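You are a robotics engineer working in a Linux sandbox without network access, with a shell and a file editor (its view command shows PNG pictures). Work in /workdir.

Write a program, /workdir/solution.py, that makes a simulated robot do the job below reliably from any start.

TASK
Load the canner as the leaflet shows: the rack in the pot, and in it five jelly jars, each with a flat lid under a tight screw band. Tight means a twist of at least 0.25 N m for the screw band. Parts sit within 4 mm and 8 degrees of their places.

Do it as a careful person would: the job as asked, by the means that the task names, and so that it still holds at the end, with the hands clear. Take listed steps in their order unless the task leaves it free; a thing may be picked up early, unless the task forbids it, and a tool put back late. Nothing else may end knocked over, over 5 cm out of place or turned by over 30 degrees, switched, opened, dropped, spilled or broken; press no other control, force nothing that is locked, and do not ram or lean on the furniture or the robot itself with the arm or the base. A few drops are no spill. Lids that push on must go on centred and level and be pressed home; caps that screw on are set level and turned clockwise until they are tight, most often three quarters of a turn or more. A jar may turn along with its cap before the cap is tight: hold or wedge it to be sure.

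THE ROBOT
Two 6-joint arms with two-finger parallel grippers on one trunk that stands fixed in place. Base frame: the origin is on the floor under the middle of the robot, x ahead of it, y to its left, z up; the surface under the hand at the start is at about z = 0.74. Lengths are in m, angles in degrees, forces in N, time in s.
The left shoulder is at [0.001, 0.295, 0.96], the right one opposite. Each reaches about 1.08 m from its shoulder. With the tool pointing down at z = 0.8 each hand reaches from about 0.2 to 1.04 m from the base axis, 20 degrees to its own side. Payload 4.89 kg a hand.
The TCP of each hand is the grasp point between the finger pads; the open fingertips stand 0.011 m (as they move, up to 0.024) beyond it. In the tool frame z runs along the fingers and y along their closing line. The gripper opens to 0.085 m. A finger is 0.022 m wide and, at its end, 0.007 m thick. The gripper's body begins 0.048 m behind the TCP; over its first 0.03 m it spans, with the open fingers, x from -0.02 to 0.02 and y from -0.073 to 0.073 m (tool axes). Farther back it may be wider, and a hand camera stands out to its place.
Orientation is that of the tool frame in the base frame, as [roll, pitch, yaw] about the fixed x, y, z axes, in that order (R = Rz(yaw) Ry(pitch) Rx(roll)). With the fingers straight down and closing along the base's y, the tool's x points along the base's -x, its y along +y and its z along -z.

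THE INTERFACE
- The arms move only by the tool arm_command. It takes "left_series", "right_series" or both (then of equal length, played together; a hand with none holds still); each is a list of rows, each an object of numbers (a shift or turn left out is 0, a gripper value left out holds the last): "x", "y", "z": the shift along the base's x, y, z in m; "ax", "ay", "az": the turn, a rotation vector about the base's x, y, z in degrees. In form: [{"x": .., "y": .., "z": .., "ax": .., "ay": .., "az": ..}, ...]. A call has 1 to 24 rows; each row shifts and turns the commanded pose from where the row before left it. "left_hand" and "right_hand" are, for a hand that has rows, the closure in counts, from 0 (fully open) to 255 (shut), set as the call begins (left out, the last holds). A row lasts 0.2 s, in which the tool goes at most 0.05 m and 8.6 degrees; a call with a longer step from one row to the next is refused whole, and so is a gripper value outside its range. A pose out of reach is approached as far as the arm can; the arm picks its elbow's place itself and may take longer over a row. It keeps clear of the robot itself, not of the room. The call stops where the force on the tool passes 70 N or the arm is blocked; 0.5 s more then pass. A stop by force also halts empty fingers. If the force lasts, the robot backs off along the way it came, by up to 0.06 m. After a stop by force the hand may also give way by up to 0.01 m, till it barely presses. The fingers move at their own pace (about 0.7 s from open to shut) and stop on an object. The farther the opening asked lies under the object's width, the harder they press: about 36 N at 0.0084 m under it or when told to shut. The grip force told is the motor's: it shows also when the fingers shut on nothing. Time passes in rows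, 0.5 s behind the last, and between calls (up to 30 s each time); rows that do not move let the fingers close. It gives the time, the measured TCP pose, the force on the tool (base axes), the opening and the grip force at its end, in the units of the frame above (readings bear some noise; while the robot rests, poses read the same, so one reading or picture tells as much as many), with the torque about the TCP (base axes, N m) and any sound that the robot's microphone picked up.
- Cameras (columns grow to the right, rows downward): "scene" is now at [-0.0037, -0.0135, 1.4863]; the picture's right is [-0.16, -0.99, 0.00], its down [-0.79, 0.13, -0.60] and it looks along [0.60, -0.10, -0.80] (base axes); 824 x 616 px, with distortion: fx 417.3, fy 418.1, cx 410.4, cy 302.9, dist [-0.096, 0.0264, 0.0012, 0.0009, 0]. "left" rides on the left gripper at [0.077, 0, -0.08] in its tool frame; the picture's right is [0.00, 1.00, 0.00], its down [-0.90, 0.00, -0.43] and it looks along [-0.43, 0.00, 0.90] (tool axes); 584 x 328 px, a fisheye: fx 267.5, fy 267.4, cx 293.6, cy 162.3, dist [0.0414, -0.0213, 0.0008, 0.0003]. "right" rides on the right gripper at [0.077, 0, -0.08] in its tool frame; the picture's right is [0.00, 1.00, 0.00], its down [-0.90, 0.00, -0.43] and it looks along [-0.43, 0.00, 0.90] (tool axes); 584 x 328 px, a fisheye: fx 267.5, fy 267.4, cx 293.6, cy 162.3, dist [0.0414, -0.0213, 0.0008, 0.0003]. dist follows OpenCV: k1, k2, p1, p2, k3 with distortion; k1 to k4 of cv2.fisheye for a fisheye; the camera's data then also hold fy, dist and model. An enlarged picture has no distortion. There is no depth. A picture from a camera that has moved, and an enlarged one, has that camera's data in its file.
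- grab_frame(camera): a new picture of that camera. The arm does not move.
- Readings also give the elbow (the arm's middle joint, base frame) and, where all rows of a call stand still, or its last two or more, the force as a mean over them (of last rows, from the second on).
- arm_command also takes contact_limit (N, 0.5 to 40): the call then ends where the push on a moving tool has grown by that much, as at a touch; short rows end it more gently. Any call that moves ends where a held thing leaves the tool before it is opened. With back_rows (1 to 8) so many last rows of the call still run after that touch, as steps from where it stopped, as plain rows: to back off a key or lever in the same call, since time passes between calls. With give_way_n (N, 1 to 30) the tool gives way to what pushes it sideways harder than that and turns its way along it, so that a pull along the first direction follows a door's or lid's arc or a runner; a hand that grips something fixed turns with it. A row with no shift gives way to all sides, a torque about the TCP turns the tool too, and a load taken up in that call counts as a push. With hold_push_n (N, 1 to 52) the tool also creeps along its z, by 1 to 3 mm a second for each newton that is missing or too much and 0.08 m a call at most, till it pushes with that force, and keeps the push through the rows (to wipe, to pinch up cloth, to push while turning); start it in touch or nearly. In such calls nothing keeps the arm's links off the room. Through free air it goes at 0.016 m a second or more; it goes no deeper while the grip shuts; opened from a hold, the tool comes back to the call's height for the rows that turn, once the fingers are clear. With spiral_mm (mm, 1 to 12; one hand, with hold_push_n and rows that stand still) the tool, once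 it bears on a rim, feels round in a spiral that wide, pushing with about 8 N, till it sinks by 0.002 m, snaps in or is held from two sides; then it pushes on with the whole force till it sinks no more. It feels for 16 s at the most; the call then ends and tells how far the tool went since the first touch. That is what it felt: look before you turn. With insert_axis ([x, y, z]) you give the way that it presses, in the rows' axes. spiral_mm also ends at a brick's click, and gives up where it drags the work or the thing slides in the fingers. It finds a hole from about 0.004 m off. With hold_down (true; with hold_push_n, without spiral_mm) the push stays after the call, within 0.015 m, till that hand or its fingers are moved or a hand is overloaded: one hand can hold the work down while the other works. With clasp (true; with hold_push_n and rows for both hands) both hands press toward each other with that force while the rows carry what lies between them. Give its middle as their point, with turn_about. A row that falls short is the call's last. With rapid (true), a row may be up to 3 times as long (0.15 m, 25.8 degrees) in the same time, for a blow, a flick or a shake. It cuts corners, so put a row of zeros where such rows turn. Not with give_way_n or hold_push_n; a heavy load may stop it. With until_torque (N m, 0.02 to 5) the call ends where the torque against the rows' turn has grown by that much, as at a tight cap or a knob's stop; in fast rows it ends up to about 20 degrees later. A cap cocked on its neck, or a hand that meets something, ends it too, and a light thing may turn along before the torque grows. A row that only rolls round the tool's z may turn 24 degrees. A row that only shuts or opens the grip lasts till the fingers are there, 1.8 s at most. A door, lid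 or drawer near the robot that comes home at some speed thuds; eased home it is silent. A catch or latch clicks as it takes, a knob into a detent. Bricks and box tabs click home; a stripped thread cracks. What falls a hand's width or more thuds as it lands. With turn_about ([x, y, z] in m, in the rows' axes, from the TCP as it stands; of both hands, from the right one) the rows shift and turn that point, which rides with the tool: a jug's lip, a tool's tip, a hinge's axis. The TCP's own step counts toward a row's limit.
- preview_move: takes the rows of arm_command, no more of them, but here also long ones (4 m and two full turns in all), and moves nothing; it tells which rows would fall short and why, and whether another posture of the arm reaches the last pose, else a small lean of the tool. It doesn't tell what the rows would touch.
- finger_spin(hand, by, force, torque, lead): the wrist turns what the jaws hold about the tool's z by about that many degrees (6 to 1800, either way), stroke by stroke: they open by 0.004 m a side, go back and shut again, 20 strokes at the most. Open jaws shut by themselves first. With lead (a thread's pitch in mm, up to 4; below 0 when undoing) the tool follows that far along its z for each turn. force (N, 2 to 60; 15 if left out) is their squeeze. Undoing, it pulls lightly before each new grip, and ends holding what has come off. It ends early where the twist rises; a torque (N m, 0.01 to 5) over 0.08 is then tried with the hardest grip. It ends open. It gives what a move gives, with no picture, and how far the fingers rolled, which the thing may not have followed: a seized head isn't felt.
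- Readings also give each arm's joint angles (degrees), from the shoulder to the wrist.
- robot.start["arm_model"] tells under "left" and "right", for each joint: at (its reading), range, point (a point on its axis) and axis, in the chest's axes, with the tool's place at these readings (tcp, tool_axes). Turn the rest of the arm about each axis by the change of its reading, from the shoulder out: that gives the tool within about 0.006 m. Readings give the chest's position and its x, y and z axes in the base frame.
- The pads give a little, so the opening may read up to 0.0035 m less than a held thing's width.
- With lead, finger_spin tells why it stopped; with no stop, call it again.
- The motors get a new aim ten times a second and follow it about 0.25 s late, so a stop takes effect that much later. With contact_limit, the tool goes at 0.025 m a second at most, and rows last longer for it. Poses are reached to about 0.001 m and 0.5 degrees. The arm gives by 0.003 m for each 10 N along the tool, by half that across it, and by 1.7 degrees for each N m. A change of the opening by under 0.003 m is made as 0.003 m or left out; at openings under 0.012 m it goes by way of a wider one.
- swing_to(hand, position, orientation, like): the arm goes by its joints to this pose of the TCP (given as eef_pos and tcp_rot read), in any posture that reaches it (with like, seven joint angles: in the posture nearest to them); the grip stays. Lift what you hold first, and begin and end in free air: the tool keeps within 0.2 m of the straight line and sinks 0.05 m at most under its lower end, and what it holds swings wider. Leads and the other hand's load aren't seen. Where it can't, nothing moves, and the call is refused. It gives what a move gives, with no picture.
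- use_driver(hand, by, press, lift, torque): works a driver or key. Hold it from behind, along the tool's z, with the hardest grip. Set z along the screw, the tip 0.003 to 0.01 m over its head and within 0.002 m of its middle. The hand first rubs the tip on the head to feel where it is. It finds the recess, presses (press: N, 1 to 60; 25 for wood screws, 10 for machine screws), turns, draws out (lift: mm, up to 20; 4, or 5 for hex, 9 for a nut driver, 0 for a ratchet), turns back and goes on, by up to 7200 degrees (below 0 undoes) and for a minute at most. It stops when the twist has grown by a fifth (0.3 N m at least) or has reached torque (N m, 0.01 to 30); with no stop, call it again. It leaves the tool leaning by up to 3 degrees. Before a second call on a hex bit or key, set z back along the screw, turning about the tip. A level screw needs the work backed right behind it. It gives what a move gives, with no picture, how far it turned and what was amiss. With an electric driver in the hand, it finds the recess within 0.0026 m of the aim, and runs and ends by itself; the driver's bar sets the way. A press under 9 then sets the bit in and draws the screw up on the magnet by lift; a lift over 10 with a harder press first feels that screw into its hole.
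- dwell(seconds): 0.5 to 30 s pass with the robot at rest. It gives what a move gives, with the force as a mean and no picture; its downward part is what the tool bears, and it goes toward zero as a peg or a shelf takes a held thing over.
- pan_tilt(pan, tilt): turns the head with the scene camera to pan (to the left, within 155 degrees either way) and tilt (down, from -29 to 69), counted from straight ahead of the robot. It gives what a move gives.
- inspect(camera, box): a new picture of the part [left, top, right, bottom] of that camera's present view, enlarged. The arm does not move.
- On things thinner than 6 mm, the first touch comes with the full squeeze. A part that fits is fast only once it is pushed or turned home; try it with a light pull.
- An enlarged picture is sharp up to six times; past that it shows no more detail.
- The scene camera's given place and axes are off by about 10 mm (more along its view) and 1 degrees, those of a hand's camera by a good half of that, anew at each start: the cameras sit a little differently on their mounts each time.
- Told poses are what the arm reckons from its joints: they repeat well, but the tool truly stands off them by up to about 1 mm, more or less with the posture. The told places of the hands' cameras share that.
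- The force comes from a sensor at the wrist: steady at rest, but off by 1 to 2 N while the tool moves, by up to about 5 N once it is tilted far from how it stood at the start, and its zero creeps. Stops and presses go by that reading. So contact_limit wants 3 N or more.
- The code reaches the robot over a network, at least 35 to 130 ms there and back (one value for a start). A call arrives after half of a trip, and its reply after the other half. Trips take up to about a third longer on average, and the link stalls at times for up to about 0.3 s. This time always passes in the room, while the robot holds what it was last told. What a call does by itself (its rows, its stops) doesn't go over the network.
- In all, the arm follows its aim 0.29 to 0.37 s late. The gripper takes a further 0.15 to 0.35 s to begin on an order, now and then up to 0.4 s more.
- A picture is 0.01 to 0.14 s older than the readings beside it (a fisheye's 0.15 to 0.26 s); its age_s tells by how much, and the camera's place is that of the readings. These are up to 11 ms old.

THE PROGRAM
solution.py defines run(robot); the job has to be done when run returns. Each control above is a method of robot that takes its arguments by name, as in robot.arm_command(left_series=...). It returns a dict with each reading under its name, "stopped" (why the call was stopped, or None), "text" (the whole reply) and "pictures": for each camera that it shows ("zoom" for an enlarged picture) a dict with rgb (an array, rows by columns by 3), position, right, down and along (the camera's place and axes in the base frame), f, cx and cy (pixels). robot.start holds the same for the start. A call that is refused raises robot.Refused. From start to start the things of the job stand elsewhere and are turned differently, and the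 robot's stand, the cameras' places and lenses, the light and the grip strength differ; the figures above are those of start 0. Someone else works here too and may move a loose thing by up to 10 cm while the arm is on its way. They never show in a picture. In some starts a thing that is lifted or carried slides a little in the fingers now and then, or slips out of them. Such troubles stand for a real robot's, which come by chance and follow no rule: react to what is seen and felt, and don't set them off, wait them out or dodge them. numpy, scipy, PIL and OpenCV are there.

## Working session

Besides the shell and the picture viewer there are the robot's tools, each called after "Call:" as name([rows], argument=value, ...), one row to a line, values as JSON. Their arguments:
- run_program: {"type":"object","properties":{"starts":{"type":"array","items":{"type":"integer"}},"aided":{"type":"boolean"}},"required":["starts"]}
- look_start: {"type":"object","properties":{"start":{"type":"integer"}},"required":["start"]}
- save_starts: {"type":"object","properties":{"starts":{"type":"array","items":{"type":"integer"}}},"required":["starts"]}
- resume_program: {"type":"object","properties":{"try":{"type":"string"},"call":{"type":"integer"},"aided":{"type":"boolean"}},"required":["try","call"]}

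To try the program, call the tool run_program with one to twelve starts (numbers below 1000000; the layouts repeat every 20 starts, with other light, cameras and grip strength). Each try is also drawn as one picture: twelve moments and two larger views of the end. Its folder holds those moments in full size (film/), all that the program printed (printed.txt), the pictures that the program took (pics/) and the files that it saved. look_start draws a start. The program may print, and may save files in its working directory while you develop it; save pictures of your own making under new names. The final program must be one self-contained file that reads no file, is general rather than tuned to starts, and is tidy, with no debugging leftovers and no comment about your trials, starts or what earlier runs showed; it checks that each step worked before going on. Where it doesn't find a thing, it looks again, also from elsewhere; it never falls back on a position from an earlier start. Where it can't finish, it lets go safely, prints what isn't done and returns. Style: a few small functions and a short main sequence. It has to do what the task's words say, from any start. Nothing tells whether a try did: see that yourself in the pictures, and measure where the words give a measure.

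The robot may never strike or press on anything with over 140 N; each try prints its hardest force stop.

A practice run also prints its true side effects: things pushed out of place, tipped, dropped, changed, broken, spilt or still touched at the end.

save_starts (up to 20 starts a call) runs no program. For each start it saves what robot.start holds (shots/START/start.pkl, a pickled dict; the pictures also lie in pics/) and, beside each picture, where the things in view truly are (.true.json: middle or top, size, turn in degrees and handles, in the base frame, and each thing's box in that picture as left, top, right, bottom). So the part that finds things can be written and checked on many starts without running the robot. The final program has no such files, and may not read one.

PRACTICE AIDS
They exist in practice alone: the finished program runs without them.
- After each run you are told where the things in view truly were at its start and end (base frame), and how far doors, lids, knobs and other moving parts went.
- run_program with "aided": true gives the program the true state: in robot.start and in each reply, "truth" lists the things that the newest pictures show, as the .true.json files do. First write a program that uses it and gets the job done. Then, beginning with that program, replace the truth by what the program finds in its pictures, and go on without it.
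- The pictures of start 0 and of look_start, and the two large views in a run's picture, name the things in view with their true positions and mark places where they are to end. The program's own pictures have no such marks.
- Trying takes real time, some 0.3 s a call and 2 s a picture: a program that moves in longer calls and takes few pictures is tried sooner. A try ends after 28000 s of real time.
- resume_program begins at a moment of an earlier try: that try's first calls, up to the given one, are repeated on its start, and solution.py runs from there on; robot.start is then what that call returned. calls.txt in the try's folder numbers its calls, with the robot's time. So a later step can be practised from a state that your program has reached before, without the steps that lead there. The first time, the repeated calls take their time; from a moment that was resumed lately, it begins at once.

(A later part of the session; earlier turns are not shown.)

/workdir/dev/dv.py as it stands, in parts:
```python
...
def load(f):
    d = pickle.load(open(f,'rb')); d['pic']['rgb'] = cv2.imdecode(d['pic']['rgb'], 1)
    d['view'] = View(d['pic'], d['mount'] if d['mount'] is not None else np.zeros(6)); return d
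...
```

```bash
cd /workdir/dev; cat src/d_job.py
```

```text
# ---------------------------------------------------------------- finding

def overviews(arm):
    """Pictures of the table, each from another place than the one before."""
    def scene():
        return View(arm.robot.grab_frame(camera='scene')['pictures']['scene'])

    arm.park()
    yield scene()
    pan, tilt = arm.robot.start['head pan, tilt']
    for turn in (25, -25, 0):
        arm.robot.pan_tilt(pan=pan + turn, tilt=tilt)
        yield scene()
    for x, y in ((0.45, 0.45), (0.65, 0.45), (0.65, 0.15), (0.45, 0.15), (0.45, -0.1)):
        yield arm.look_from(np.array([x, y * arm.sign, 0]), 1.1)


def waiting(view, kind, middle, half, pot=None):
    """Things of a kind on the table, but for those that are seen through the pot's mouth."""
    def in_pot(p):
        return pot is not None and apart(p + (view.origin - p) * (POT.z - p[2]) / (view.origin[2] - p[2]), pot) < 0.122

    return [p for p in spot(view, kind, at_height(middle, kind.z), half) if 0.28 < p[0] < 1.1 and not in_pot(p)]


def search(arm, kind, pot=None):
    """Roughly where things of that kind wait, the plainest first."""
    for view in overviews(arm):
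        found = waiting(view, kind, (0.7, 0), 0.85, pot)
        if found:
            return found
    raise Trouble(f'no {kind.name} is to be seen')


def nearest(view, kind, guess, pot=None):
    found = waiting(view, kind, guess, 0.16, pot)
    if not found:
        raise Trouble(f'the {kind.name} is not where it was')
    return min(found, key=lambda p: apart(p, guess))


def exactly(view, kind, guess, **options):
    centre = fit_circle(view, kind, guess, **options)
    if centre is None:
        raise Trouble(f'the {kind.name} does not show clearly')
    return centre


def see_rack(view, middle, yaw=None):
    rack = fit_rack(view, middle, yaw)
    if rack is None:
        raise Trouble('the rack does not show clearly')
    return rack


def calibrate(arm, middle):
    """Find how the hand's camera sits, from views of the rack at several turns of the wrist."""
    sightings, across = [], heading(arm.azimuth(middle) + 90)
    for z, turn, aside in ((LOOK_Z, 0, 0.06), (TRAVEL_Z, 75, 0), (TRAVEL_Z, -75, 0), (TRAVEL_Z, 0, -0.05)):
        view = arm.look_from(middle + aside * across, z, turn)
        sightings.append((view.picture, see_rack(view, middle)))
    mount, misfit = fit_mount(sightings)
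    if misfit > 0.002:
        raise Trouble('the views of the rack do not agree')
    arm.mount = mount


class Canner:
    """What is known of the pot and the rack in it."""

    def __init__(self):
        self.pot = self.handles = self.rack = None

    def see_pot(self, view, guess):
        self.pot = exactly(view, POT, nearest(view, POT, guess), window=0.015)
        self.handles = handle_bearing(view, self.pot)

    def track(self, view):
        """Measure the rack anew, in a pot that has to stand where it stood."""
        pot = exactly(view, POT, self.pot)
        self.rack = see_rack(view, at_height(pot, PLATE_IN_POT), self.rack.yaw)

    def seat(self, number, kind):
        """Where the circle of a thing of that kind belongs in a ring."""
        return at_height(seats(self.rack.centre, self.rack.yaw)[number], GRIPS[kind.name].seated)

    def obstacles(self):
        handles = [self.pot + side * 0.125 * heading(self.handles) for side in (-1, 1)]
        return [(*self.pot[:2], -1, POT_RADIUS, POT.z), *((*h[:2], -1, 0.04, POT.z) for h in handles)]

    def obstacles_inside(self, number):
        others = np.delete(seats(self.rack.centre, self.rack.yaw), number, axis=0)
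        return [(*self.pot[:2], 0.1205, POT_RADIUS, POT.z), (*self.rack.centre[:2], -1, 0.014, KNOB_TOP),
                *((*other[:2], -1, 0.03, POT.z) for other in others)]


# ---------------------------------------------------------------- handling

def retry(step, arm, *args, tries=4):
    """Do a step; if it fails, take the hand up and begin it anew."""
    for left in reversed(range(tries)):
        try:
            return step(arm, *args)
        except Trouble as trouble:
            NOTE('trouble', step.__name__, trouble)
            if not left:
                raise
            arm.park()


def holds(arm, grip):
    return arm.reading('width') > grip.squeeze + 0.0012 and arm.reading('gripper_force') > 3


def hover(centre, grip, stance):
    """The TCP with the fingertips a little above the thing."""
    return tcp_for(centre, grip, stance) + (grip.top - grip.rise + 0.014) * UP


def grasp(arm, kind, centre, stance):
    """Go down round the thing and shut the jaws on it."""
    grip = GRIPS[kind.name]
    arm.go(hover(centre, grip, stance), stance=stance, opening=grip.opening)
    if arm.touch(tcp_for(centre, grip, stance)) > 0.003:
        raise Trouble(f'the fingers met something beside the {kind.name}')
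    arm.jaws(grip.squeeze)
    if not holds(arm, grip):
        arm.jaws(grip.opening)
        raise Trouble(f'the jaws missed the {kind.name}')


def carry(arm, kind, *points, **options):
    """Move with the thing in the jaws, and make sure that it is still there."""
    grip = GRIPS[kind.name]
    if not arm.move(*points, **options) and holds(arm, grip):
        arm.go(points[-1], **options)
    if not holds(arm, grip):
        raise Trouble(f'the {kind.name} slipped out')


@contextmanager
def holding(arm, kind, height):
    """Lift what has been grasped and let go of it at the end: where it came from, if there is trouble."""
    grip, home, stance = GRIPS[kind.name], arm.tcp, arm.stance()
    try:
        carry(arm, kind, at_height(home, height))
        yield
    except Trouble:
        if holds(arm, grip):
            arm.rise(height)
            arm.go(at_height(home, height), stance=stance)
            arm.touch(home - 0.004 * UP)
        raise
    finally:
        arm.jaws(grip.opening)
        arm.rise()


# ---------------------------------------------------------------- the rack

def ring_bearing(canner, arms):
    """As in the leaflet a ring lies midway between the handles: on the far side, unless that is out of reach."""
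    def all_in_reach(yaw):
        return all(any(apart(seat, arm.shoulder) < UPRIGHT_REACH for arm in arms) for seat in seats(canner.pot, yaw))

    far = (canner.handles + 180) % 180 - 90
    return far if all_in_reach(far) else far + 180


def plan_rack(arm, rack, canner, ring):
    """Stances to take the rack and to set it into the pot with a ring at that bearing."""
    grip = GRIPS['rack']
    yaw_here = arm.azimuth(rack.centre)
    aligned = yaw_here + ring - rack.yaw
    yaw_there = aligned + 72 * round((arm.azimuth(canner.pot) - aligned) / 72)
    for tilt in range(0, 25, 2):
        ends = (rack.centre, (yaw_here, tilt)), (canner.pot, (yaw_there, tilt))
        if all(arm.reaches(at_height(tcp_for(c, grip, s), RACK_TRAVEL_Z), tool_axes(*s)) for c, s in ends):
            return ends[0][1], ends[1][1]
    raise Trouble('the rack is out of reach')


def load_rack(arm, canner, arms):
    grip = GRIPS['rack']
    pot = search(arm, POT)[0]
    guess = search(arm, RACK, pot)[0]
    pot_picture = arm.look_from(pot, LOOK_Z).picture
    view = arm.look_from(guess, LOOK_Z)
    rack = see_rack(view, nearest(view, RACK, guess, pot))
    calibrate(arm, rack.centre)
    canner.see_pot(View(pot_picture, arm.mount), pot)
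    ring = ring_bearing(canner, arms)
    for _ in range(4):
        taking, _ = plan_rack(arm, rack, canner, ring)
        arm.go(at_height(tcp_for(rack.centre, grip, taking), TRAVEL_Z), stance=taking, opening=grip.opening)
        view, before = arm.look(), rack.centre
        rack = see_rack(view, nearest(view, RACK, before, pot))
        if apart(rack.centre, before) < 0.005:
            break
    taking, setting = plan_rack(arm, rack, canner, ring)
    grasp(arm, RACK, rack.centre, taking)
    with holding(arm, RACK, RACK_TRAVEL_Z):
        goal = tcp_for(at_height(canner.pot, grip.seated), grip, setting)
        carry(arm, RACK, at_height(goal, RACK_TRAVEL_Z), stance=setting)
        if arm.touch(goal + (grip.entry - 0.005) * UP) > 0.003:
            raise Trouble('the rack met the rim')
        carry(arm, RACK, goal + 0.02 * UP)
        arm.touch(goal - 0.004 * UP)


def centre_rack(arm, canner):
    """See that the rack sits in the middle of the pot; slide it there by its knob if it does not."""
    grip = GRIPS['rack']
    for _ in range(4):
        view = arm.look_from(canner.pot, LOOK_Z)
        canner.see_pot(view, canner.pot)
        canner.rack = see_rack(view, at_height(canner.pot, PLATE_IN_POT), canner.rack and canner.rack.yaw)
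        NOTE('rack off', canner.rack.centre - canner.pot, (canner.rack.yaw - canner.handles + 90 + 18) % 36 - 18)
        if apart(canner.rack.centre, canner.pot) < 0.002:
            return
        stance = arm.azimuth(canner.pot), 0
        arm.go(at_height(canner.rack.centre, TRAVEL_Z), stance=stance, opening=grip.opening)
        grasp(arm, RACK, canner.rack.centre, stance)
        arm.move(arm.tcp + 0.002 * UP, tcp_for(at_height(canner.pot, grip.seated + 0.002), grip, stance), pace=0.002)
        arm.move(arm.tcp - 0.002 * UP)
        arm.jaws(grip.opening)
    raise Trouble('the rack does not stay in the middle of the pot')


# ---------------------------------------------------------------- jars, lids and bands

def surroundings(view, kind, centre, canner):
    """What stands round a thing that is to be picked up; the leaflet stands behind the lids."""
    tubes = canner.obstacles() + ([(centre[0] + 1.08, centre[1], -1, 1.0, 1.05)] if kind is LID else [])
    for other in (JAR, LID, BAND) if view else ():
        tubes += [(*p[:2], -1, 0.03, other.z + GRIPS[other.name].top)
                  for p in waiting(view, other, centre, 0.16, canner.pot) if apart(p, centre) > 0.04]
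    return tubes


def approach(arm, kind, centre, canner, number):
    """Go close above a thing that waits about there; its exact place and the stances to take and to set it."""
    grip = GRIPS[kind.name]

    def plan(view):
        return plan_carry(arm, grip, centre, surroundings(view, kind, centre, canner),
                          canner.seat(number, kind), canner.obstacles_inside(number))

    def go_above(stance):
        arm.rise()
        arm.go(at_height(tcp_for(centre, grip, stance), TRAVEL_Z), stance=stance, opening=grip.opening)

    taking, _ = plan(None)
    for _ in range(3):
        go_above(taking)
        view = arm.look()
        centre = exactly(view, kind, nearest(view, kind, centre, canner.pot))
        taking, setting = plan(view)
        NOTE('plan', kind.name, number, centre, np.round(taking), np.round(setting))
        if apart(tcp_for(centre, grip, taking), arm.tcp) > 0.03 or abs(taking[0] - arm.stance()[0]) > 15:
            go_above(taking)
        arm.go(hover(centre, grip, taking) + 0.015 * UP, stance=taking)
        close = fit_circle(arm.look(zoom=True), kind, centre)
        if close is not None and apart(close, centre) < 0.004:
            return close, taking, setting
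    raise Trouble(f'the {kind.name} does not stay in its place')


def round_knob(start, end, knob):
    """Waypoints at travel height that keep a hanging jar off the rack's knob."""
    start, end, knob = (at_height(p, TRAVEL_Z) for p in (start, end, knob))
    closest = min(np.linspace(start, end, 50), key=lambda p: apart(p, knob))
    if apart(closest, knob) > 0.06:
        return [end]
    side = heading(bearing(end - start) + 90)
    return [knob + math.copysign(0.08, side @ (closest - knob)) * side, end]


def seen_in_place(view, kind, canner, number):
    """Where a thing of that kind truly is in a ring."""
    return exactly(view, kind, canner.seat(number, kind))


def set_down(arm, kind, canner, number, stance):
    """Bring the held thing into its ring or onto its jar; feel about if it comes down on an edge."""
    grip, target = GRIPS[kind.name], canner.seat(number, kind)
    offset = target - tcp_for(target, grip, stance)
    carry(arm, kind, *round_knob(arm.tcp, target - offset, canner.rack.centre), stance=stance)
    close_up = arm.look(zoom=True)
    held = exactly(close_up, kind, arm.tcp + offset - 0.003 * UP, free_height=True) - arm.tcp
    NOTE('in hand', np.round((held - offset) * 1000, 1))
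    if kind is JAR:
        canner.track(arm.look())
        target = canner.seat(number, kind)
    else:
        target = at_height(seen_in_place(close_up, JAR if kind is LID else LID, canner, number), grip.seated)
    for shift in (0 * UP, *0.002 * heading(stance[0] + np.array([0, 180, 90, 270]))):
        goal = target - held + shift
        carry(arm, kind, goal + (grip.entry + 0.005) * UP)
        left = arm.touch(goal - 0.005 * UP) - 0.005
        NOTE('left', round(left * 1000, 1))
        if left < max(0.5 * grip.entry, 0.004):
            return target
    raise Trouble(f'the {kind.name} does not go into its place')


def place(arm, kind, canner, number, stock):
    """Fetch a jar, a lid or a band for a ring, and set it anew till it sits well."""
    guesses, stock[:] = stock[:] or search(arm, kind, canner.pot), []
    centre, taking, setting = approach(arm, kind, guesses[0], canner, number)
    for _ in range(3):
        grasp(arm, kind, centre, taking)
        with holding(arm, kind, TRAVEL_Z):
            target = set_down(arm, kind, canner, number, setting)
        centre, taking = seen_in_place(arm.look(zoom=True), kind, canner, number), setting
        NOTE('placed', np.round((centre - target) * 1000, 1))
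        if apart(centre, target) < 0.0025:
            stock += guesses[1:]
            return
    raise Trouble(f'the {kind.name} does not stay in its place')


# ---------------------------------------------------------------- tightening

def press(arm, push, unloaded):
    """Bring the downward push to that force, offsetting how the wrist gives outward under it."""
    plane, floor = arm.azimuth(arm.tcp), arm.tcp[2] - 0.008
    per_newton = np.append(-0.000085 * heading(plane) - 0.00045 * UP, 0.03 * heading(plane + 90))
    for _ in range(5):
        missing = push - arm.reading('force')[2] + unloaded
        rows = math.ceil(abs(missing) / 16)
        if abs(missing) < 3 or not arm.send([per_newton * missing / rows] * rows) or arm.tcp[2] < floor:
            break
    return arm.reading('force')[2] - unloaded > 0.7 * push


def screw_stroke(arm, seated):
    """One stroke of the wrist on a band: down its thread, and on under a hard push; the greatest twist there."""
    wound = arm.azimuth(seated) + STROKE / 2
    arm.go(seated + 0.012 * UP, stance=(wound, 0), opening=SCREW_OPENING)
    unloaded, untwisted, twist = arm.reading('force')[2], arm.reading('wrist_torque')[2], 0
    height = arm.touch(seated - 0.003 * UP) - 0.003
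    NOTE('height', round(height * 1000, 1))
    run_down = np.clip(360 * height / THREAD_PITCH + 20, 20, STROKE)
    if height > -0.0025 and press(arm, RUNNING_PUSH, unloaded) and arm.roll(-run_down, 20, THREAD_PITCH):
        for _ in range(int((STROKE - run_down) / 33) if arm.tcp[2] < seated[2] + 0.002 else 0):
            if twist >= TIGHT or not (press(arm, HOLDING_PUSH, unloaded) and arm.roll(-33, 8.4)):
                break
            twist = max(twist, arm.reading('wrist_torque')[2] - untwisted)
    press(arm, 0, unloaded)
    arm.go(at_height(arm.tcp, seated[2] + 0.014))
    arm.roll(wound - arm.stance()[0], 22)
    return twist


def tighten(arm, canner, number):
    """Screw a band on; the twist that it has been shown to take."""
    twist = 0
    centre = seen_in_place(arm.look_from(canner.seat(number, BAND), TRAVEL_Z, STROKE / 2, zoom=True), BAND, canner, number)
    for _ in range(4):
        twist = max(twist, screw_stroke(arm, at_height(centre, SEATED_TCP)))
        NOTE('twist', twist); STATE(arm, centre)
        if twist >= TIGHT:
            break
    arm.rise()
    return twist


def run(robot):
    left, right, canner = Arm(robot, 'left'), Arm(robot, 'right'), Canner()
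    left.park()
    right.park()
    retry(load_rack, left, canner, (left, right))
    retry(centre_rack, left, canner)
    left.park()
    retry(calibrate, right, canner.rack.centre)
    for arm, kind in ((right, JAR), (right, LID), (left, BAND)):
        stock = []
        for number in range(5):
            retry(place, arm, kind, canner, number, stock)
        if kind is LID:
            arm.park()
    reach = {n: [apart(canner.seat(n, BAND), a.shoulder) for a in (left, right)] for n in range(5)}
    for_right = [n for n, (by_left, by_right) in reach.items() if by_left > max(by_right, UPRIGHT_REACH - 0.02)]
    twists = [retry(tighten, left, canner, n) for n in range(5) if n not in for_right]
    arm = left
    if for_right:
        left.park()
        arm = right
        twists += [retry(tighten, right, canner, n) for n in for_right]
    retry(centre_rack, arm, canner)
    arm.park()
    print(twists)
```

```bash
cd /workdir/dev; cat src/z_dev.py build.sh dv.py lg.sh x1.py; ls . ../runs
```

```text
# ================================================================ development only
import pickle, time, traceback
_LOG = []
_S = dict(truth=[], n=0, arms={}, seen={})
np.set_printoptions(precision=4, suppress=True, linewidth=200)
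NAMES = dict(jar='jelly jar', lid='flat lid', band='screw band', pot='canner pot', rack='jar rack')
RISE = dict(jar=JAR.z - 0.779, lid=0.001, band=0.008, pot=0.0505, rack=-0.060)


def P(*a):
    if not _LOG:
        _LOG.append(open('log.txt', 'w'))
    print(*a, file=_LOG[0], flush=True)


def NOTE(*a):
    P('  #', *[x for x in a if not isinstance(x, View)])


def STATE(arm, near):
    """true state round a jar, from a new picture"""
    if not _S['truth']:
        return
    arm.robot.grab_frame(camera=arm.side)
    out, yaws = [], {}
    for name in NAMES:
        T = [t for t in _S['truth'] if t['name'] == NAMES[name]]
        if T:
            t = min(T, key=lambda t: apart(t['centre'], near))
            if name in ('pot', 'rack') or apart(t['centre'], near) < 0.02:
                out.append('%s %s y%d t%d' % (name, t['centre'], t['yaw'], t['tilt'])); yaws[name] = t['yaw']
    P('   TRUE', ' | '.join(out), 'REL %d' % ((yaws['band'] - yaws['jar'] + 180) % 360 - 180) if 'band' in yaws and 'jar' in yaws else '')


def truth_near(name, p):
    T = [t for t in _S['truth'] if t['name'] == NAMES[name]]
    if not T:
        return None, None
    t = min(T, key=lambda t: np.linalg.norm(np.array(t['centre']) + RISE[name] * UP - p))
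    return np.array(t['centre']) + RISE[name] * UP, t


class Spy:
    def __init__(s, robot):
        s._r, s.start, s.Refused, s._n, s._last = robot, robot.start, robot.Refused, 0, robot.start
        _S['truth'] = robot.start.get('truth') or []

    def __getattr__(s, name):
        def call(**kw):
            s._n += 1
            r = getattr(s._r, name)(**kw)
            if r.get('truth'):
                _S['truth'] = r['truth']
            if name in ('grab_frame', 'inspect'):
                pic = dict(list(r['pictures'].values())[0])
                pic['rgb'] = cv2.imencode('.png', pic['rgb'])[1]
                side = kw['camera']
                arm = _S['arms'].get(side)
                stack = [f.name for f in traceback.extract_stack()[:-1] if f.name[0] != '_' and f.name not in ('<module>', 'retry', 'run', 'look', 'run_path')][-3:]
                pickle.dump(dict(pic=pic, truth=r.get('truth'), cam=side, zoom=name == 'inspect', stack=stack, mount=arm and arm.mount,
                                 p=s._last.get(side + '_eef_pos'), rot=s._last.get(side + '_tcp_rot'), w=s._last.get(side + '_width')),
                            open('v%04d.pkl' % s._n, 'wb'))
                P('%4d' % s._n, 'PIC', side, name[:4], '/'.join(stack))
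            else:
                s._last = r
                for side in ('left', 'right'):
                    if side + '_series' in kw or kw.get('hand') == side:
                        g = lambda k: r.get(side + '_' + k)
                        arm = _S['arms'].get(side)
                        rows = kw.get(side + '_series', [])
                        aim = arm.tcp + np.sum([[w.get(k, 0) for k in 'xyz'] for w in rows] + [[0, 0, 0]], 0) if arm else 0
                        opt = {k.replace(side + '_', ''): v for k, v in kw.items() if not k.endswith('series')}
                        ex = [k[:70] for k in r if 'reach' in k or 'sound' in k or 'heard' in k]
                        P('%4d %6.1f' % (s._n, r['clock']), side[0], len(rows), opt or '', g('eef_pos'), 'd', np.round((g('eef_pos') - aim) * 1000, 1), g('tcp_rot'),
                          'F', g('mean force') or g('force'), 'T', g('wrist_torque'), 'w', g('width'), g('gripper_force'), (r['stopped'] or '')[:100], ex or '',
                          [r[k] for k in r if 'sound' in k] or '')
            return r
        return call


_init = Arm.__init__


def _init2(self, robot, side):
    if side not in robot.start['pictures']:
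        robot.start['pictures'][side] = robot.grab_frame(camera=side)['pictures'][side]
    _init(self, robot, side)
    _S['arms'][side] = self


Arm.__init__ = _init2
_fit_circle, _fit_rack, _fit_mount, _handles = fit_circle, fit_rack, fit_mount, handle_bearing
OVERRIDE = set()


def fit_circle(view, kind, guess, **o):
    c = _fit_circle(view, kind, guess, **o)
    t, info = truth_near(kind.name, guess if c is None else c)
    err = ''
    if t is not None and c is not None:
        a = bearing(c - view.origin)
        err = 'err(away,side,z) %s tilt %s' % (np.round(np.array([heading(a), heading(a + 90), UP]) @ (c - t) * 1000, 1), info['tilt'])
    P('     fit', kind.name, o or '', c, 'sup %.2f' % SUP[0], 'spot', np.round(SC[:1], 2), err)
    if t is not None and kind.name in OVERRIDE and np.linalg.norm(t - guess) < 0.02:
        return t if o.get('free_height') else at_height(t, guess[2])
    return c


def fit_rack(view, middle, yaw=None):
    r = _fit_rack(view, middle, yaw)
    t, info = truth_near('rack', middle)
    if r is None:
        P('     fit rack None')
    else:
        P('     fit rack', r.centre, '%.1f' % r.yaw, len(r.dots), '' if t is None else 'err %s %.1f' % (np.round((r.centre - t) * 1000, 1), (r.yaw - info['yaw'] - 90 + 36) % 72 - 36))
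    return r


def fit_mount(s):
    m, e = _fit_mount(s)
    P('     mount', np.round(m[:3] * 1000, 1), np.round(np.degrees(m[3:]), 2), 'misfit %.1f' % (e * 1000))
    return m, e


def handle_bearing(view, pot):
    a = _handles(view, pot)
    t, info = truth_near('pot', pot)
    P('     handles', a, '' if t is None else 'err %.0f' % ((a - info['yaw'] + 90) % 180 - 90))
    return a


_run = run


def run(robot):
    t0 = time.time()
    try:
        (globals().get('experiment') or _run)(Spy(robot))
    except Exception:
        P(traceback.format_exc())
        print(traceback.format_exc()[-300:])
    P('real time', time.time() - t0, 'cpu', time.process_time())
#!/bin/bash
# build.sh [extra files]: development build
cd /workdir/dev; cat src/a_head.py src/b_vision.py src/c_arm.py src/d_job.py src/z_dev.py "$@" > ../solution.py; python3 -m py_compile ../solution.py && wc -l ../solution.py
import pickle, glob, sys, importlib.util, os
import numpy as np, cv2
np.set_printoptions(precision=4, suppress=True, linewidth=200)
src = ''.join(open('/workdir/dev/src/'+f).read() for f in ('a_head.py','b_vision.py','c_arm.py','d_job.py'))
def NOTE(*a): pass
exec(compile(src, 'src', 'exec'))
NAMES = dict(jar='jelly jar', lid='flat lid', band='screw band', pot='canner pot', rack='jar rack')
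def load(f):
    d = pickle.load(open(f,'rb')); d['pic']['rgb'] = cv2.imdecode(d['pic']['rgb'], 1)
    d['view'] = View(d['pic'], d['mount'] if d['mount'] is not None else np.zeros(6)); return d
def save(rgb, name='/tmp/m.png', s=1):
    cv2.imwrite(name, cv2.resize(np.ascontiguousarray(rgb[..., ::-1]), None, fx=s, fy=s, interpolation=cv2.INTER_CUBIC))
def things(d, name): return [t for t in d['truth'] if t['name']==NAMES[name]]
def overlay(v,circles,s=1):
    im=cv2.resize(v.picture['rgb'],None,fx=s,fy=s,interpolation=cv2.INTER_CUBIC).copy()
    for c,r,col in circles:
        for p in v.project(c+r*heading(np.arange(0,360,4.0))): cv2.circle(im,(int((p[0]+.5)*s),int((p[1]+.5)*s)),1,col,-1)
    return im
#!/bin/bash
# compact view of a press log
grep -v PIC $1/log.txt | sed -E 's/ d \[[^]]*\]//; s/stopped in row/STOP/; s/\((left|right) hand\)://; s/ \| pot [^|]*//; s/ \| lid [^|]*\|/ |/; s/,//g; s/ t0//g; s/0\.([0-9]{3,4})/.\1/g' | cut -c1-${2:-165}


def press(arm, more):
    """Push down harder by that force (or less hard), offsetting how the arm gives outward under it."""
    plane = arm.azimuth(arm.tcp)
    row = np.append(-0.00007 * heading(plane) - 0.00034 * UP, 0.023 * heading(plane + 90)) * more
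    count = math.ceil(abs(more) / 16 + 1e-6)
    arm.send([row / count] * count)


def experiment(robot):
    robot.start = dict(robot.dwell(seconds=0.5)); robot.start['pictures'] = {}
    arm = Arm(robot, 'left')
    arm.jaws(0.068); arm.rise()
    yaw = 160
    for stroke, opening in enumerate((0.042, 0.042, 0.042, 0.042, 0.039, 0.039, 0.039, 0.045, 0.045)):
        STATE(arm, arm.tcp)
        centre = truth_near('band', arm.tcp)[0]
        seated = at_height(centre, SEATED_BAND_TOP + fingertips(opening))
        yaw = 160 if stroke < 2 else yaw - 35
        arm.go(seated + 0.011 * UP, stance=(arm.azimuth(centre) + yaw, 0), opening=opening)
        unloaded = arm.reading('force')
        height = arm.touch(seated - 0.004 * UP) - 0.004
        felt = lambda: (arm.reading('force') - unloaded)[2]
        if stroke < 2:
            press(arm, 16)
            arm.roll(-320 if stroke == 0 else -140, 20, THREAD_PITCH)
        if stroke:
            press(arm, 58 - felt())
            press(arm, 64 - felt())
            if stroke > 1:
                arm.roll(12, 8.4)
                STATE(arm, centre)
            arm.roll(-33, 8.4, **(dict(until_torque=0.33) if stroke % 2 else {}))
        press(arm, -felt())
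        arm.go(at_height(arm.tcp, seated[2] + 0.011))
    STATE(arm, centre)
    arm.rise()
.:
build.sh
cam0.py
dv.py
e1.py
e2.py
e3.py
g1.py
g2.py
g3.py
g4.py
g5.py
h3.py
lg.sh
lib0.py
mont.py
src
src_v1
t1.py
t2.py
t3.py
t4.py
t5.py
x1.py

../runs:
002_start0
003_start0
004_start0
004_start14
004_start3
005_start0
006_start0
007_start0
008_start0
009_start0
010_start0
011_start0
012_start0
013_start1
013_start14
013_start17
014_start0
015_start0
016_start0
017_start14
017_start17
017_start3
018_start14
018_start17
018_start3
```

```bash
cd /workdir/runs; for s in 14 3 17; do echo == $s; grep -nE "lid|band" 018_start$s/log.txt | cut -c1-190 | head -70; done
```

```text
== 14
199:     fit lid  None sup 0.07 spot [1.49] 
200:  # trouble place the lid does not show clearly
205:     fit lid  None sup 0.07 spot [1.49] 
206:  # trouble place the lid does not show clearly
211:     fit lid  None sup 0.08 spot [1.5] 
212:  # trouble place the lid does not show clearly
217:     fit lid  None sup 0.08 spot [1.5] 
218:  # trouble place the lid does not show clearly
235:<run_path>.Trouble: the lid does not show clearly
== 3
198:     fit lid  None sup 0.06 spot [1.87] 
199:  # trouble place the lid does not show clearly
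204:     fit lid  None sup 0.06 spot [1.88] 
205:  # trouble place the lid does not show clearly
210:     fit lid  None sup 0.06 spot [1.88] 
211:  # trouble place the lid does not show clearly
216:     fit lid  None sup 0.06 spot [1.88] 
217:  # trouble place the lid does not show clearly
234:<run_path>.Trouble: the lid does not show clearly
== 17
212:     fit lid  [ 0.9164 -0.5079  0.764 ] sup 0.13 spot [1.91] err(away,side,z) [0.4 0.2 0. ] tilt 0
213:  # plan lid 0 [ 0.9164 -0.5079  0.764 ] [0. 4.] [-1.  4.]
216:     fit lid  [ 0.9164 -0.5076  0.764 ] sup 0.45 spot [] err(away,side,z) [0.4 0.4 0. ] tilt 0
223:     fit lid {'free_height': True} [ 0.881  -0.078   0.9126] sup 0.97 spot [] err(away,side,z) [-3.1  0.9  2.6] tilt 1
232:     fit lid  [ 0.8857 -0.0769  0.834 ] sup 0.45 spot [] err(away,side,z) [-0.4  1.1  0. ] tilt 0
236:     fit lid  [ 0.9152 -0.3377  0.764 ] sup 0.15 spot [1.99] err(away,side,z) [-0.4  0.7  0. ] tilt 0
237:  # plan lid 1 [ 0.9152 -0.3377  0.764 ] [47.  4.] [45.  4.]
240:     fit lid  [ 0.9151 -0.3372  0.764 ] sup 0.44 spot [] err(away,side,z) [-0.1  1.2  0. ] tilt 0
247:     fit lid {'free_height': True} [0.84   0.0011 0.9132] sup 0.94 spot [] err(away,side,z) [-2.   0.8  2.2] tilt 0
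256:     fit lid  [0.8434 0.005  0.834 ] sup 0.45 spot [] err(away,side,z) [-0.4  0.4  0. ] tilt 0
260:     fit lid  [ 0.9162 -0.4216  0.764 ] sup 0.14 spot [1.67] err(away,side,z) [-0.6  1.3  0. ] tilt 0
261:  # plan lid 2 [ 0.9162 -0.4216  0.764 ] [-24.   0.] [-24.   0.]
264:     fit lid  [ 0.9159 -0.4222  0.764 ] sup 0.44 spot [] err(away,side,z) [-0.4  0.7  0. ] tilt 0
271:     fit lid {'free_height': True} [ 0.7495 -0.0103  0.9121] sup 0.97 spot [] err(away,side,z) [-2.1  0.9  3.1] tilt 1
280:     fit lid  [ 0.7535 -0.0106  0.834 ] sup 0.46 spot [] err(away,side,z) [-1.   1.1  0. ] tilt 0
284:     fit lid  [ 0.8318 -0.4649  0.764 ] sup 0.15 spot [1.66] err(away,side,z) [-0.3  1.   0. ] tilt 0
285:  # plan lid 3 [ 0.8318 -0.4649  0.764 ] [12.  0.] [10.  0.]
288:     fit lid  [ 0.8324 -0.4654  0.764 ] sup 0.44 spot [] err(away,side,z) [0.5 0.5 0. ] tilt 0
295:     fit lid {'free_height': True} [ 0.7341 -0.1015  0.9119] sup 0.98 spot [] err(away,side,z) [-2.8  1.   2.9] tilt 0
304:     fit lid  [ 0.741  -0.1009  0.834 ] sup 0.46 spot [] err(away,side,z) [0.  0.1 0. ] tilt 0
312:     fit lid {'free_height': True} [ 0.7362 -0.1013  0.9122] sup 0.98 spot [] err(away,side,z) [-1.7  1.   3.2] tilt 0
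321:     fit lid  [ 0.7403 -0.1006  0.834 ] sup 0.44 spot [] err(away,side,z) [-0.7  0.5  0. ] tilt 0
325:     fit lid  [ 0.8315 -0.3795  0.764 ] sup 0.13 spot [1.55] err(away,side,z) [-0.6 -0.4  0. ] tilt 0
326:  # plan lid 4 [ 0.8315 -0.3795  0.764 ] [-67.   0.] [-65.   0.]
329:     fit lid  [ 0.8321 -0.3793  0.764 ] sup 0.43 spot [] err(away,side,z) [-0.6  0.3  0. ] tilt 0
336:     fit lid {'free_height': True} [ 0.8191 -0.1422  0.9124] sup 0.98 spot [] err(away,side,z) [-2.9  0.3  3.4] tilt 0
345:     fit lid  [ 0.821  -0.1437  0.834 ] sup 0.46 spot [] err(away,side,z) [-1.1  0.6  0. ] tilt 0
351:     fit band  [0.6294 0.3626 0.756 ] sup 0.56 spot [1.53] err(away,side,z) [-41.3  95.2   0. ] tilt 0
352:  # plan band 0 [0.6294 0.3626 0.756 ] [-17.  17.] [-18.  17.]
355:     fit band  [0.6294 0.3629 0.756 ] sup 0.84 spot [1.54] err(away,side,z) [-21.1 101.9   0. ] tilt 0
362:     fit band {'free_height': True} [ 0.8834 -0.0777  0.9161] sup 0.84 spot [1.54] err(away,side,z) [289.4  18.6 160.1] tilt 0
364:     fit lid  [ 0.8863 -0.0766  0.834 ] sup 0.44 spot [1.54] err(away,side,z) [-0.1  1.5  0. ] tilt 0
386:  # trouble place the band does not go into its place
391:     fit band  [0.6299 0.3632 0.756 ] sup 0.56 spot [1.62] err(away,side,z) [-42.4  95.4   0. ] tilt 0
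392:  # plan band 0 [0.6299 0.3632 0.756 ] [-17.  17.] [-18.  17.]
395:     fit band  [0.6297 0.3638 0.756 ] sup 0.84 spot [1.61] err(away,side,z) [-20.1 103.    0. ] tilt 0
402:     fit band {'free_height': True} [ 0.8834 -0.0781  0.9158] sup 0.87 spot [1.61] err(away,side,z) [289.5  18.6 159.8] tilt 0
404:     fit lid  [ 0.8867 -0.0776  0.834 ] sup 0.42 spot [1.61] err(away,side,z) [-0.6  1.3  0. ] tilt 0
420:     fit band  [ 0.8786 -0.0748  0.8415] sup 0.72 spot [1.61] err(away,side,z) [283.6  24.8  85.5] tilt 0
428:     fit band {'free_height': True} [ 0.8667 -0.073   0.9268] sup 0.59 spot [1.61] err(away,side,z) [272.1  19.1 170.8] tilt 0
430:     fit lid  [ 0.8861 -0.076   0.834 ] sup 0.42 spot [1.61] err(away,side,z) [-1.1  0.8  0. ] tilt 0
451:  # trouble place the band does not go into its place
456:     fit band  [0.6237 0.2586 0.756 ] sup 0.58 spot [1.64] err(away,side,z) [-0.1 -0.4  0. ] tilt 0
457:  # plan band 0 [0.6237 0.2586 0.756 ] [-18.  17.] [-18.  17.]
460:     fit band  [0.6242 0.2591 0.756 ] sup 0.84 spot [1.63] err(away,side,z) [0.2 0.1 0. ] tilt 0
467:     fit band {'free_height': True} [ 0.8839 -0.0777  0.9158] sup 0.87 spot [1.63] err(away,side,z) [-0.2  0.3 -0.2] tilt 0
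469:     fit lid  [ 0.8795 -0.0725  0.834 ] sup 0.20 spot [1.63] err(away,side,z) [-4.7 13.8  0. ] tilt 0
491:  # trouble place the band does not go into its place
496:     fit band  [0.6252 0.2601 0.756 ] sup 0.57 spot [1.63] err(away,side,z) [-0.8 -0.2  0. ] tilt 0
497:  # plan band 0 [0.6252 0.2601 0.756 ] [-18.  17.] [-18.  17.]
500:     fit band  [0.6256 0.2602 0.756 ] sup 0.84 spot [1.61] err(away,side,z) [-0.4  0.2  0. ] tilt 0
507:     fit band {'free_height': True} [ 0.8826 -0.0786  0.9174] sup 0.85 spot [1.61] err(away,side,z) [-0.5  0.3  0.4] tilt 1
509:     fit lid  [ 0.8804 -0.0718  0.834 ] sup 0.19 spot [1.61] err(away,side,z) [-0.4 14.4  0. ] tilt 0
531:  # trouble place the band does not go into its place
545:<run_path>.Trouble: the band does not go into its place
```

```bash
cd /workdir/dev; cat > l1.py <<'E'
exec(open('dv.py').read())
for s in (14,3,17):
    for f in sorted(glob.glob(f'../runs/018_start{s}/v*.pkl')):
        d=pickle.load(open(f,'rb'))
        print(s,f[-8:-4],d['cam'],'Z' if d['zoom'] else '-','/'.join(d['stack']), d['p'], d['w'])
E
python3 l1.py | awk '{print $1,$2,$3,$4,$5,$8,$9}' | grep -E "^17|approach" | column -c 200 | head -90
```

```text
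bash: column: command not found
```

```bash
cd /workdir/dev; python3 l1.py | awk '{print $1,$2,$3,$4,$5}' | grep -E "^17" | tail -48 | paste - - ; sed -n 345,432p ../runs/018_start17/log.txt | sed -E 's/,//g' | cut -c1-220
```

```text
17 0117 right Z place	17 0119 scene - search/overviews/scene
17 0121 right - place/approach	17 0123 right Z place/approach
17 0129 right Z place/set_down	17 0130 right - place/set_down
17 0135 right Z place	17 0137 scene - search/overviews/scene
17 0139 right - place/approach	17 0141 right Z place/approach
17 0147 right Z place/set_down	17 0152 right Z place
17 0154 right - place/approach	17 0156 right Z place/approach
17 0162 right Z place/set_down	17 0167 right Z place
17 0169 right - place/approach	17 0171 right Z place/approach
17 0177 right Z place/set_down	17 0182 right Z place
17 0184 right - place/approach	17 0186 right Z place/approach
17 0192 right Z place/set_down	17 0197 right Z place
17 0203 right Z place/set_down	17 0208 right Z place
17 0210 right - place/approach	17 0212 right Z place/approach
17 0218 right Z place/set_down	17 0223 right Z place
17 0225 scene - search/overviews/scene	17 0227 left - place/approach
17 0229 left Z place/approach	17 0235 left Z place/set_down
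17 0253 scene - search/overviews/scene	17 0255 left - place/approach
17 0257 left Z place/approach	17 0263 left Z place/set_down
17 0274 left Z place	17 0280 left Z place/set_down
17 0297 scene - search/overviews/scene	17 0299 left - place/approach
17 0301 left Z place/approach	17 0307 left Z place/set_down
17 0325 scene - search/overviews/scene	17 0327 left - place/approach
17 0329 left Z place/approach	17 0335 left Z place/set_down
     fit lid  [ 0.821  -0.1437  0.834 ] sup 0.46 spot [] err(awaysidez) [-1.1  0.6  0. ] tilt 0
  # placed [ 1.2 -0.8  0. ]
 224  344.1 r 12  [0.4488 -0.4195 1.0996] d [-1.2  0.5 -0.4] [-179.9 0.2 180.0] F [0.3 0.4 -0.3] T [-0.03 0.06 0.01] w 0.0619 0.0   
 225 PIC scene grab search/overviews/scene
 226  346.8 l 7 {'hand': 46} [0.6255 0.3808 0.9256] d [-0.7 -0.6  0.6] [-179.8 16.9 159.8] F [0.1 -0.1 1.1] T [-0.01 0.08 -0.01] w 0.0701 0.0   
 227 PIC left grab place/approach
     fit band  [0.6294 0.3626 0.756 ] sup 0.56 spot [1.53] err(awaysidez) [-41.3  95.2   0. ] tilt 0
  # plan band 0 [0.6294 0.3626 0.756 ] [-17.  17.] [-18.  17.]
 228  348.6 l 4  [0.6256 0.3646 0.7981] d [ 0.1  0.7 -0.3] [179.8 17.1 162.8] F [0.5 0.0 1.1] T [-0.03 0.13 0.0] w 0.0701 0.1   
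 229 PIC left insp place/approach
     fit band  [0.6294 0.3629 0.756 ] sup 0.84 spot [1.54] err(awaysidez) [-21.1 101.9   0. ] tilt 0
 230  349.8 l 2 {'hand': 46} [0.6258 0.3644 0.7835] d [0.3 0.2 0.1] [179.8 17.1 162.8] F [-0.1 -0.1 1.3] T [0.0 0.05 -0.01] w 0.0701 0.0   
 231  351.5 l 5 {'contact_limit': 4} [0.626 0.3639 0.7644] d [ 0.5 -0.3 -0.5] [179.8 17.1 162.8] F [0.3 -0.3 1.4] T [0.02 0.1 0.02] w 0.0701 0.1   
 232  353.6 l 1 {'hand': 100} [0.6261 0.3639 0.7644] d [0.1 0.  0. ] [-179.5 16.7 162.9] F [0.22 -0.13 1.25] T [0.01 0.09 0.0] w 0.0581 21.8   
 233  355.2 l 5  [0.6254 0.3642 0.9258] d [-0.7  0.3  0.8] [179.9 17.0 162.8] F [0.4 -0.4 0.2] T [0.02 0.08 -0.02] w 0.0581 21.1   
 234  358.5 l 13  [0.8805 -0.0777 0.9241] d [ 0.5 -0.3 -0.9] [179.6 16.9 161.7] F [0.5 -0.2 0.4] T [0.01 0.1 0.0] w 0.0581 21.5   
 235 PIC left insp place/set_down
     fit band {'free_height': True} [ 0.8834 -0.0777  0.9161] sup 0.84 spot [1.54] err(awaysidez) [289.4  18.6 160.1] tilt 0
  # in hand [-1.   1.3  0.9]
     fit lid  [ 0.8863 -0.0766  0.834 ] sup 0.44 spot [1.54] err(awaysidez) [-0.1  1.5  0. ] tilt 0
 236  360.0 l 3  [0.8831 -0.076 0.8635] d [-0.2  0.6  0. ] [-179.8 17.1 161.4] F [0.2 -0.2 1.2] T [0.01 0.11 -0.02] w 0.0581 21.4   
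 237  361.4 l 5 {'contact_limit': 4} [0.8834 -0.0773 0.8561] d [ 0.1 -0.7 11.6] [-179.9 17.1 161.4] F [0.0 -0.1 0.8] T [0.01 0.06 0.01] w 0.0581 21.8 stopped in row 4 (left hand): the force on the tool changed by as much
  # left 6.6
 238  362.5 l 2  [0.8854 -0.0765 0.8634] d [ 0.2  0.7 -0.1] [-179.8 17.1 161.4] F [0.3 -0.4 0.5] T [0.03 0.06 0.0] w 0.0581 21.4   
 239  363.9 l 5 {'contact_limit': 4} [0.8854 -0.0776 0.8563] d [ 0.2 -0.4 11.8] [179.7 16.9 161.3] F [0.5 -0.1 1.0] T [0.0 0.12 -0.01] w 0.0581 21.4 stopped in row 4 (left hand): the force on the tool changed by as much 
  # left 6.8
 240  365.0 l 2  [0.8814 -0.0764 0.8635] d [-0.  -0.4  0. ] [179.7 16.9 161.3] F [0.3 -0.1 0.4] T [0.0 0.07 -0.01] w 0.0581 21.2   
 241  366.2 l 5 {'contact_limit': 4} [0.8821 -0.0753 0.8606] d [ 0.7  0.7 16.1] [-179.8 17.3 161.5] F [0.4 0.0 1.0] T [-0.01 0.09 -0.01] w 0.0581 21.2 stopped in row 3 (left hand): the force on the tool changed by as muc
  # left 11.1
 242  367.3 l 2  [0.8833 -0.0745 0.8635] d [-0.7  0.2  0. ] [-179.7 16.8 161.5] F [-0.2 0.0 0.3] T [0.0 0.01 -0.02] w 0.0581 21.1   
 243  368.5 l 5 {'contact_limit': 4} [0.8842 -0.0749 0.8585] d [ 0.2 -0.2 14. ] [179.8 16.6 161.3] F [0.4 -0.2 0.8] T [0.01 0.12 0.0] w 0.0581 21.9 stopped in row 3 (left hand): the force on the tool changed by as much a
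  # left 9.0
 244  369.6 l 2  [0.882 -0.0792 0.8641] d [-0.7 -0.7  0.6] [179.8 16.6 161.3] F [0.7 0.4 0.2] T [-0.07 0.12 -0.04] w 0.0581 21.0   
 245  371.1 l 6 {'contact_limit': 4} [0.8832 -0.0776 0.855] d [ 0.5  0.9 10.5] [-179.7 16.8 161.5] F [0.2 -0.2 0.2] T [0.0 0.03 0.0] w 0.0581 21.7 stopped in row 5 (left hand): the force on the tool changed by as much as
  # left 5.5
 246  372.4 l 3  [0.8803 -0.0764 0.9251] d [-0.3 -0.4  0.1] [179.8 16.7 161.4] F [0.4 0.1 0.2] T [-0.03 0.08 -0.02] w 0.0581 21.2   
 247  375.7 l 13  [0.6259 0.3644 0.9252] d [-0.2  0.5  0.2] [-179.8 16.7 162.9] F [0.0 -0.5 0.8] T [0.05 0.03 0.0] w 0.0581 21.4   
 248  381.2 l 24 {'contact_limit': 4} [0.6266 0.364 0.8049] d [ 0.5  0.1 -0.5] [-179.8 16.7 162.9] F [0.2 -0.1 1.0] T [0.0 0.09 0.01] w 0.0581 21.0   
 249  383.8 l 10 {'contact_limit': 4} [0.6265 0.364 0.7657] d [-0.1  0.   5.8] [-179.8 16.7 162.9] F [0.4 0.2 0.5] T [-0.06 0.09 -0.03] w 0.0581 21.6 stopped in row 10 (left hand): the force on the tool changed by as muc
 250  385.1 l 1 {'hand': 46} [0.6265 0.3639 0.7657] d [ 0.  -0.1  0. ] [-179.8 16.7 162.9] F [0.38 -0.05 0.58] T [-0.01 0.09 0.0] w 0.0696 0.1   
 251  386.8 l 5  [0.6262 0.3642 0.9249] d [-0.3  0.3 -0.1] [-179.8 16.7 162.9] F [0.1 0.0 0.1] T [-0.02 0.03 -0.03] w 0.0696 0.1   
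  # trouble place the band does not go into its place
 252  388.9 l 7  [0.4493 0.4194 1.1004] d [-0.7 -0.6  0.4] [179.8 0.1 -179.9] F [0.1 -0.2 -0.3] T [0.02 0.01 -0.02] w 0.0696 0.1   
 253 PIC scene grab search/overviews/scene
 254  391.6 l 7 {'hand': 46} [0.6267 0.3822 0.9252] d [0.5 0.8 0.2] [-179.8 16.8 159.4] F [-0.4 -0.5 0.9] T [0.06 0.0 0.0] w 0.0696 0.0   
 255 PIC left grab place/approach
     fit band  [0.6299 0.3632 0.756 ] sup 0.56 spot [1.62] err(awaysidez) [-42.4  95.4   0. ] tilt 0
  # plan band 0 [0.6299 0.3632 0.756 ] [-17.  17.] [-18.  17.]
 256  393.5 l 4  [0.6267 0.3643 0.798] d [ 0.7 -0.1 -0.4] [179.8 17.1 162.8] F [0.1 -0.1 1.1] T [0.01 0.07 0.0] w 0.0696 0.1   
 257 PIC left insp place/approach
     fit band  [0.6297 0.3638 0.756 ] sup 0.84 spot [1.61] err(awaysidez) [-20.1 103.    0. ] tilt 0
 258  394.8 l 2 {'hand': 46} [0.6253 0.3645 0.7835] d [-0.5 -0.5  0.1] [179.8 17.1 162.8] F [0.0 -0.1 1.0] T [0.0 0.05 0.0] w 0.0696 0.1   
 259  396.5 l 5 {'contact_limit': 4} [0.6262 0.3655 0.765] d [0.4 0.5 0.1] [-179.7 17.2 162.9] F [0.1 -0.1 0.9] T [0.0 0.07 0.01] w 0.0696 0.1   
 260  398.6 l 1 {'hand': 100} [0.6262 0.3655 0.7651] d [0.  0.  0.1] [-179.7 17.2 162.9] F [0.13 -0.27 1.05] T [0.03 0.06 0.0] w 0.0581 21.7   
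 261  400.4 l 5  [0.6257 0.3655 0.9251] d [-0.5  0.   0.1] [179.8 17.0 162.8] F [0.0 -0.5 0.2] T [0.03 0.04 -0.02] w 0.0581 21.5   
 262  403.6 l 13  [0.8794 -0.0777 0.9244] d [-0.6 -0.3 -0.6] [179.9 16.8 161.9] F [0.2 0.1 0.5] T [-0.02 0.09 -0.02] w 0.0581 21.8   
 263 PIC left insp place/set_down
     fit band {'free_height': True} [ 0.8834 -0.0781  0.9158] sup 0.87 spot [1.61] err(awaysidez) [289.5  18.6 159.8] tilt 0
  # in hand [0.1 0.9 0.3]
     fit lid  [ 0.8867 -0.0776  0.834 ] sup 0.42 spot [1.61] err(awaysidez) [-0.6  1.3  0. ] tilt 0
 264  405.1 l 3  [0.8833 -0.0768 0.8645] d [0.6 0.4 0.4] [-179.6 16.9 162.0] F [-0.1 -0.3 0.7] T [0.04 0.04 0.0] w 0.0581 21.8   
 265  406.5 l 5 {'contact_limit': 4} [0.8824 -0.0779 0.8564] d [-0.3 -0.7 11.3] [179.9 16.8 161.9] F [0.2 0.0 0.1] T [-0.03 0.03 0.0] w 0.0581 21.2 stopped in row 4 (left hand): the force on the tool changed by as much a
  # left 6.3
 266  407.6 l 2  [0.8847 -0.0777 0.8638] d [ 0.1  0.1 -0.3] [179.9 16.8 161.9] F [-0.4 -0.4 0.2] T [0.02 -0.02 0.0] w 0.0581 21.6   
 267  409.1 l 5 {'contact_limit': 4} [0.8846 -0.0781 0.8549] d [-0.  -0.3  9.8] [179.9 16.8 161.9] F [0.1 -0.1 0.6] T [-0.02 0.05 -0.01] w 0.0581 21.7 stopped in row 4 (left hand): the force on the tool changed by as muc
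  # left 4.8
 268  410.2 l 2  [0.8811 -0.0765 0.8645] d [0.3 0.1 0.4] [179.9 16.8 161.9] F [0.4 -0.3 0.5] T [0.03 0.09 -0.01] w 0.0581 21.6   
 269  411.3 l 5 {'contact_limit': 4} [0.8811 -0.0765 0.8627] d [ 0.3  0.1 17.6] [179.9 17.0 161.9] F [0.5 -0.1 0.6] T [0.01 0.09 -0.02] w 0.0581 21.9 stopped in row 3 (left hand): the force on the tool changed by as much
  # left 12.6
 270  412.4 l 2  [0.8828 -0.0749 0.8645] d [-0.5  0.4  0.4] [-179.6 17.1 162.0] F [0.3 -0.2 0.5] T [0.01 0.09 -0.01] w 0.0581 21.5   
 271  413.9 l 5 {'contact_limit': 4} [0.8836 -0.0761 0.8539] d [ 0.3 -0.8  8.8] [179.9 17.0 161.9] F [0.3 -0.4 0.9] T [0.01 0.12 0.0] w 0.0581 22.1 stopped in row 5 (left hand): the force on the tool changed by as much a
  # left 3.8
 272  415.2 l 1 {'hand': 46} [0.8836 -0.0761 0.854] d [0.  0.  0.1] [179.9 17.0 161.9] F [0.42 -0.21 0.95] T [0.04 0.11 -0.01] w 0.0696 0.1   
 273  416.5 l 3  [0.8808 -0.0743 0.9255] d [-0.2  0.3  0.5] [179.9 17.0 161.9] F [0.5 -0.3 0.5] T [0.0 0.09 -0.02] w 0.0696 0.2   
 274 PIC left insp place
     fit band  [ 0.8786 -0.0748  0.8415] sup 0.72 spot [1.61] err(awaysidez) [283.6  24.8  85.5] tilt 0
  # placed [-8.1  2.8  0. ]
 275  417.9 l 3 {'hand': 46} [0.875 -0.0736 0.8678] d [ 0.3 -0.1 -1.1] [-179.6 17.0 162.0] F [0.2 -0.2 1.1] T [0.01 0.11 -0.01] w 0.0696 0.0   
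 276  419.6 l 5 {'contact_limit': 4} [0.875 -0.0734 0.8509] d [0.3 0.1 0.5] [179.9 16.9 161.9] F [0.2 0.1 1.2] T [-0.03 0.09 -0.02] w 0.0696 0.1   
 277  421.7 l 1 {'hand': 100} [0.8749 -0.0735 0.8509] d [-0.1 -0.1  0. ] [179.9 16.9 161.9] F [0.23 -0.15 1.18] T [0.02 0.06 0.01] w 0.0581 21.5   
 278  423.1 l 3  [0.874 -0.0735 0.9252] d [-0.9  0.   0.2] [179.9 16.9 161.9] F [0.1 -0.2 0.4] T [0.01 0.06 -0.03] w 0.0581 21.8   
 279  424.2 l 2  [0.8802 -0.0772 0.9252] d [0.2 0.2 0.2] [179.9 16.9 161.9] F [-0.1 0.1 0.7] T [-0.03 0.04 -0.02] w 0.0581 21.1   
 280 PIC left insp place/set_down
     fit band {'free_height': True} [ 0.8667 -0.073   0.9268] sup 0.59 spot [1.61] err(awaysidez) [272.1  19.1 170.8] tilt 0
  # in hand [-17.4   5.4  10.5]
     fit lid  [ 0.8861 -0.076   0.834 ] sup 0.42 spot [1.61] err(awaysidez) [-1.1  0.8  0. ] tilt 0
 281  425.7 l 3  [0.8996 -0.0803 0.8581] d [ 0.  -0.2  4.2] [-179.9 17.5 161.7] F [-5.4 1.3 8.7] T [-0.04 0.08 -0.02] w 0.0581 21.5   
 282  426.7 l 6 {'contact_limit': 4} [0.9001 -0.0803 0.8577] d [ 0.5 -0.2 22.8] [-179.9 17.3 161.7] F [-0.3 0.0 1.3] T [-0.01 0.07 0.02] w 0.0581 21.6 stopped in row 2 (left hand): the force on the tool changed by as muc
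```

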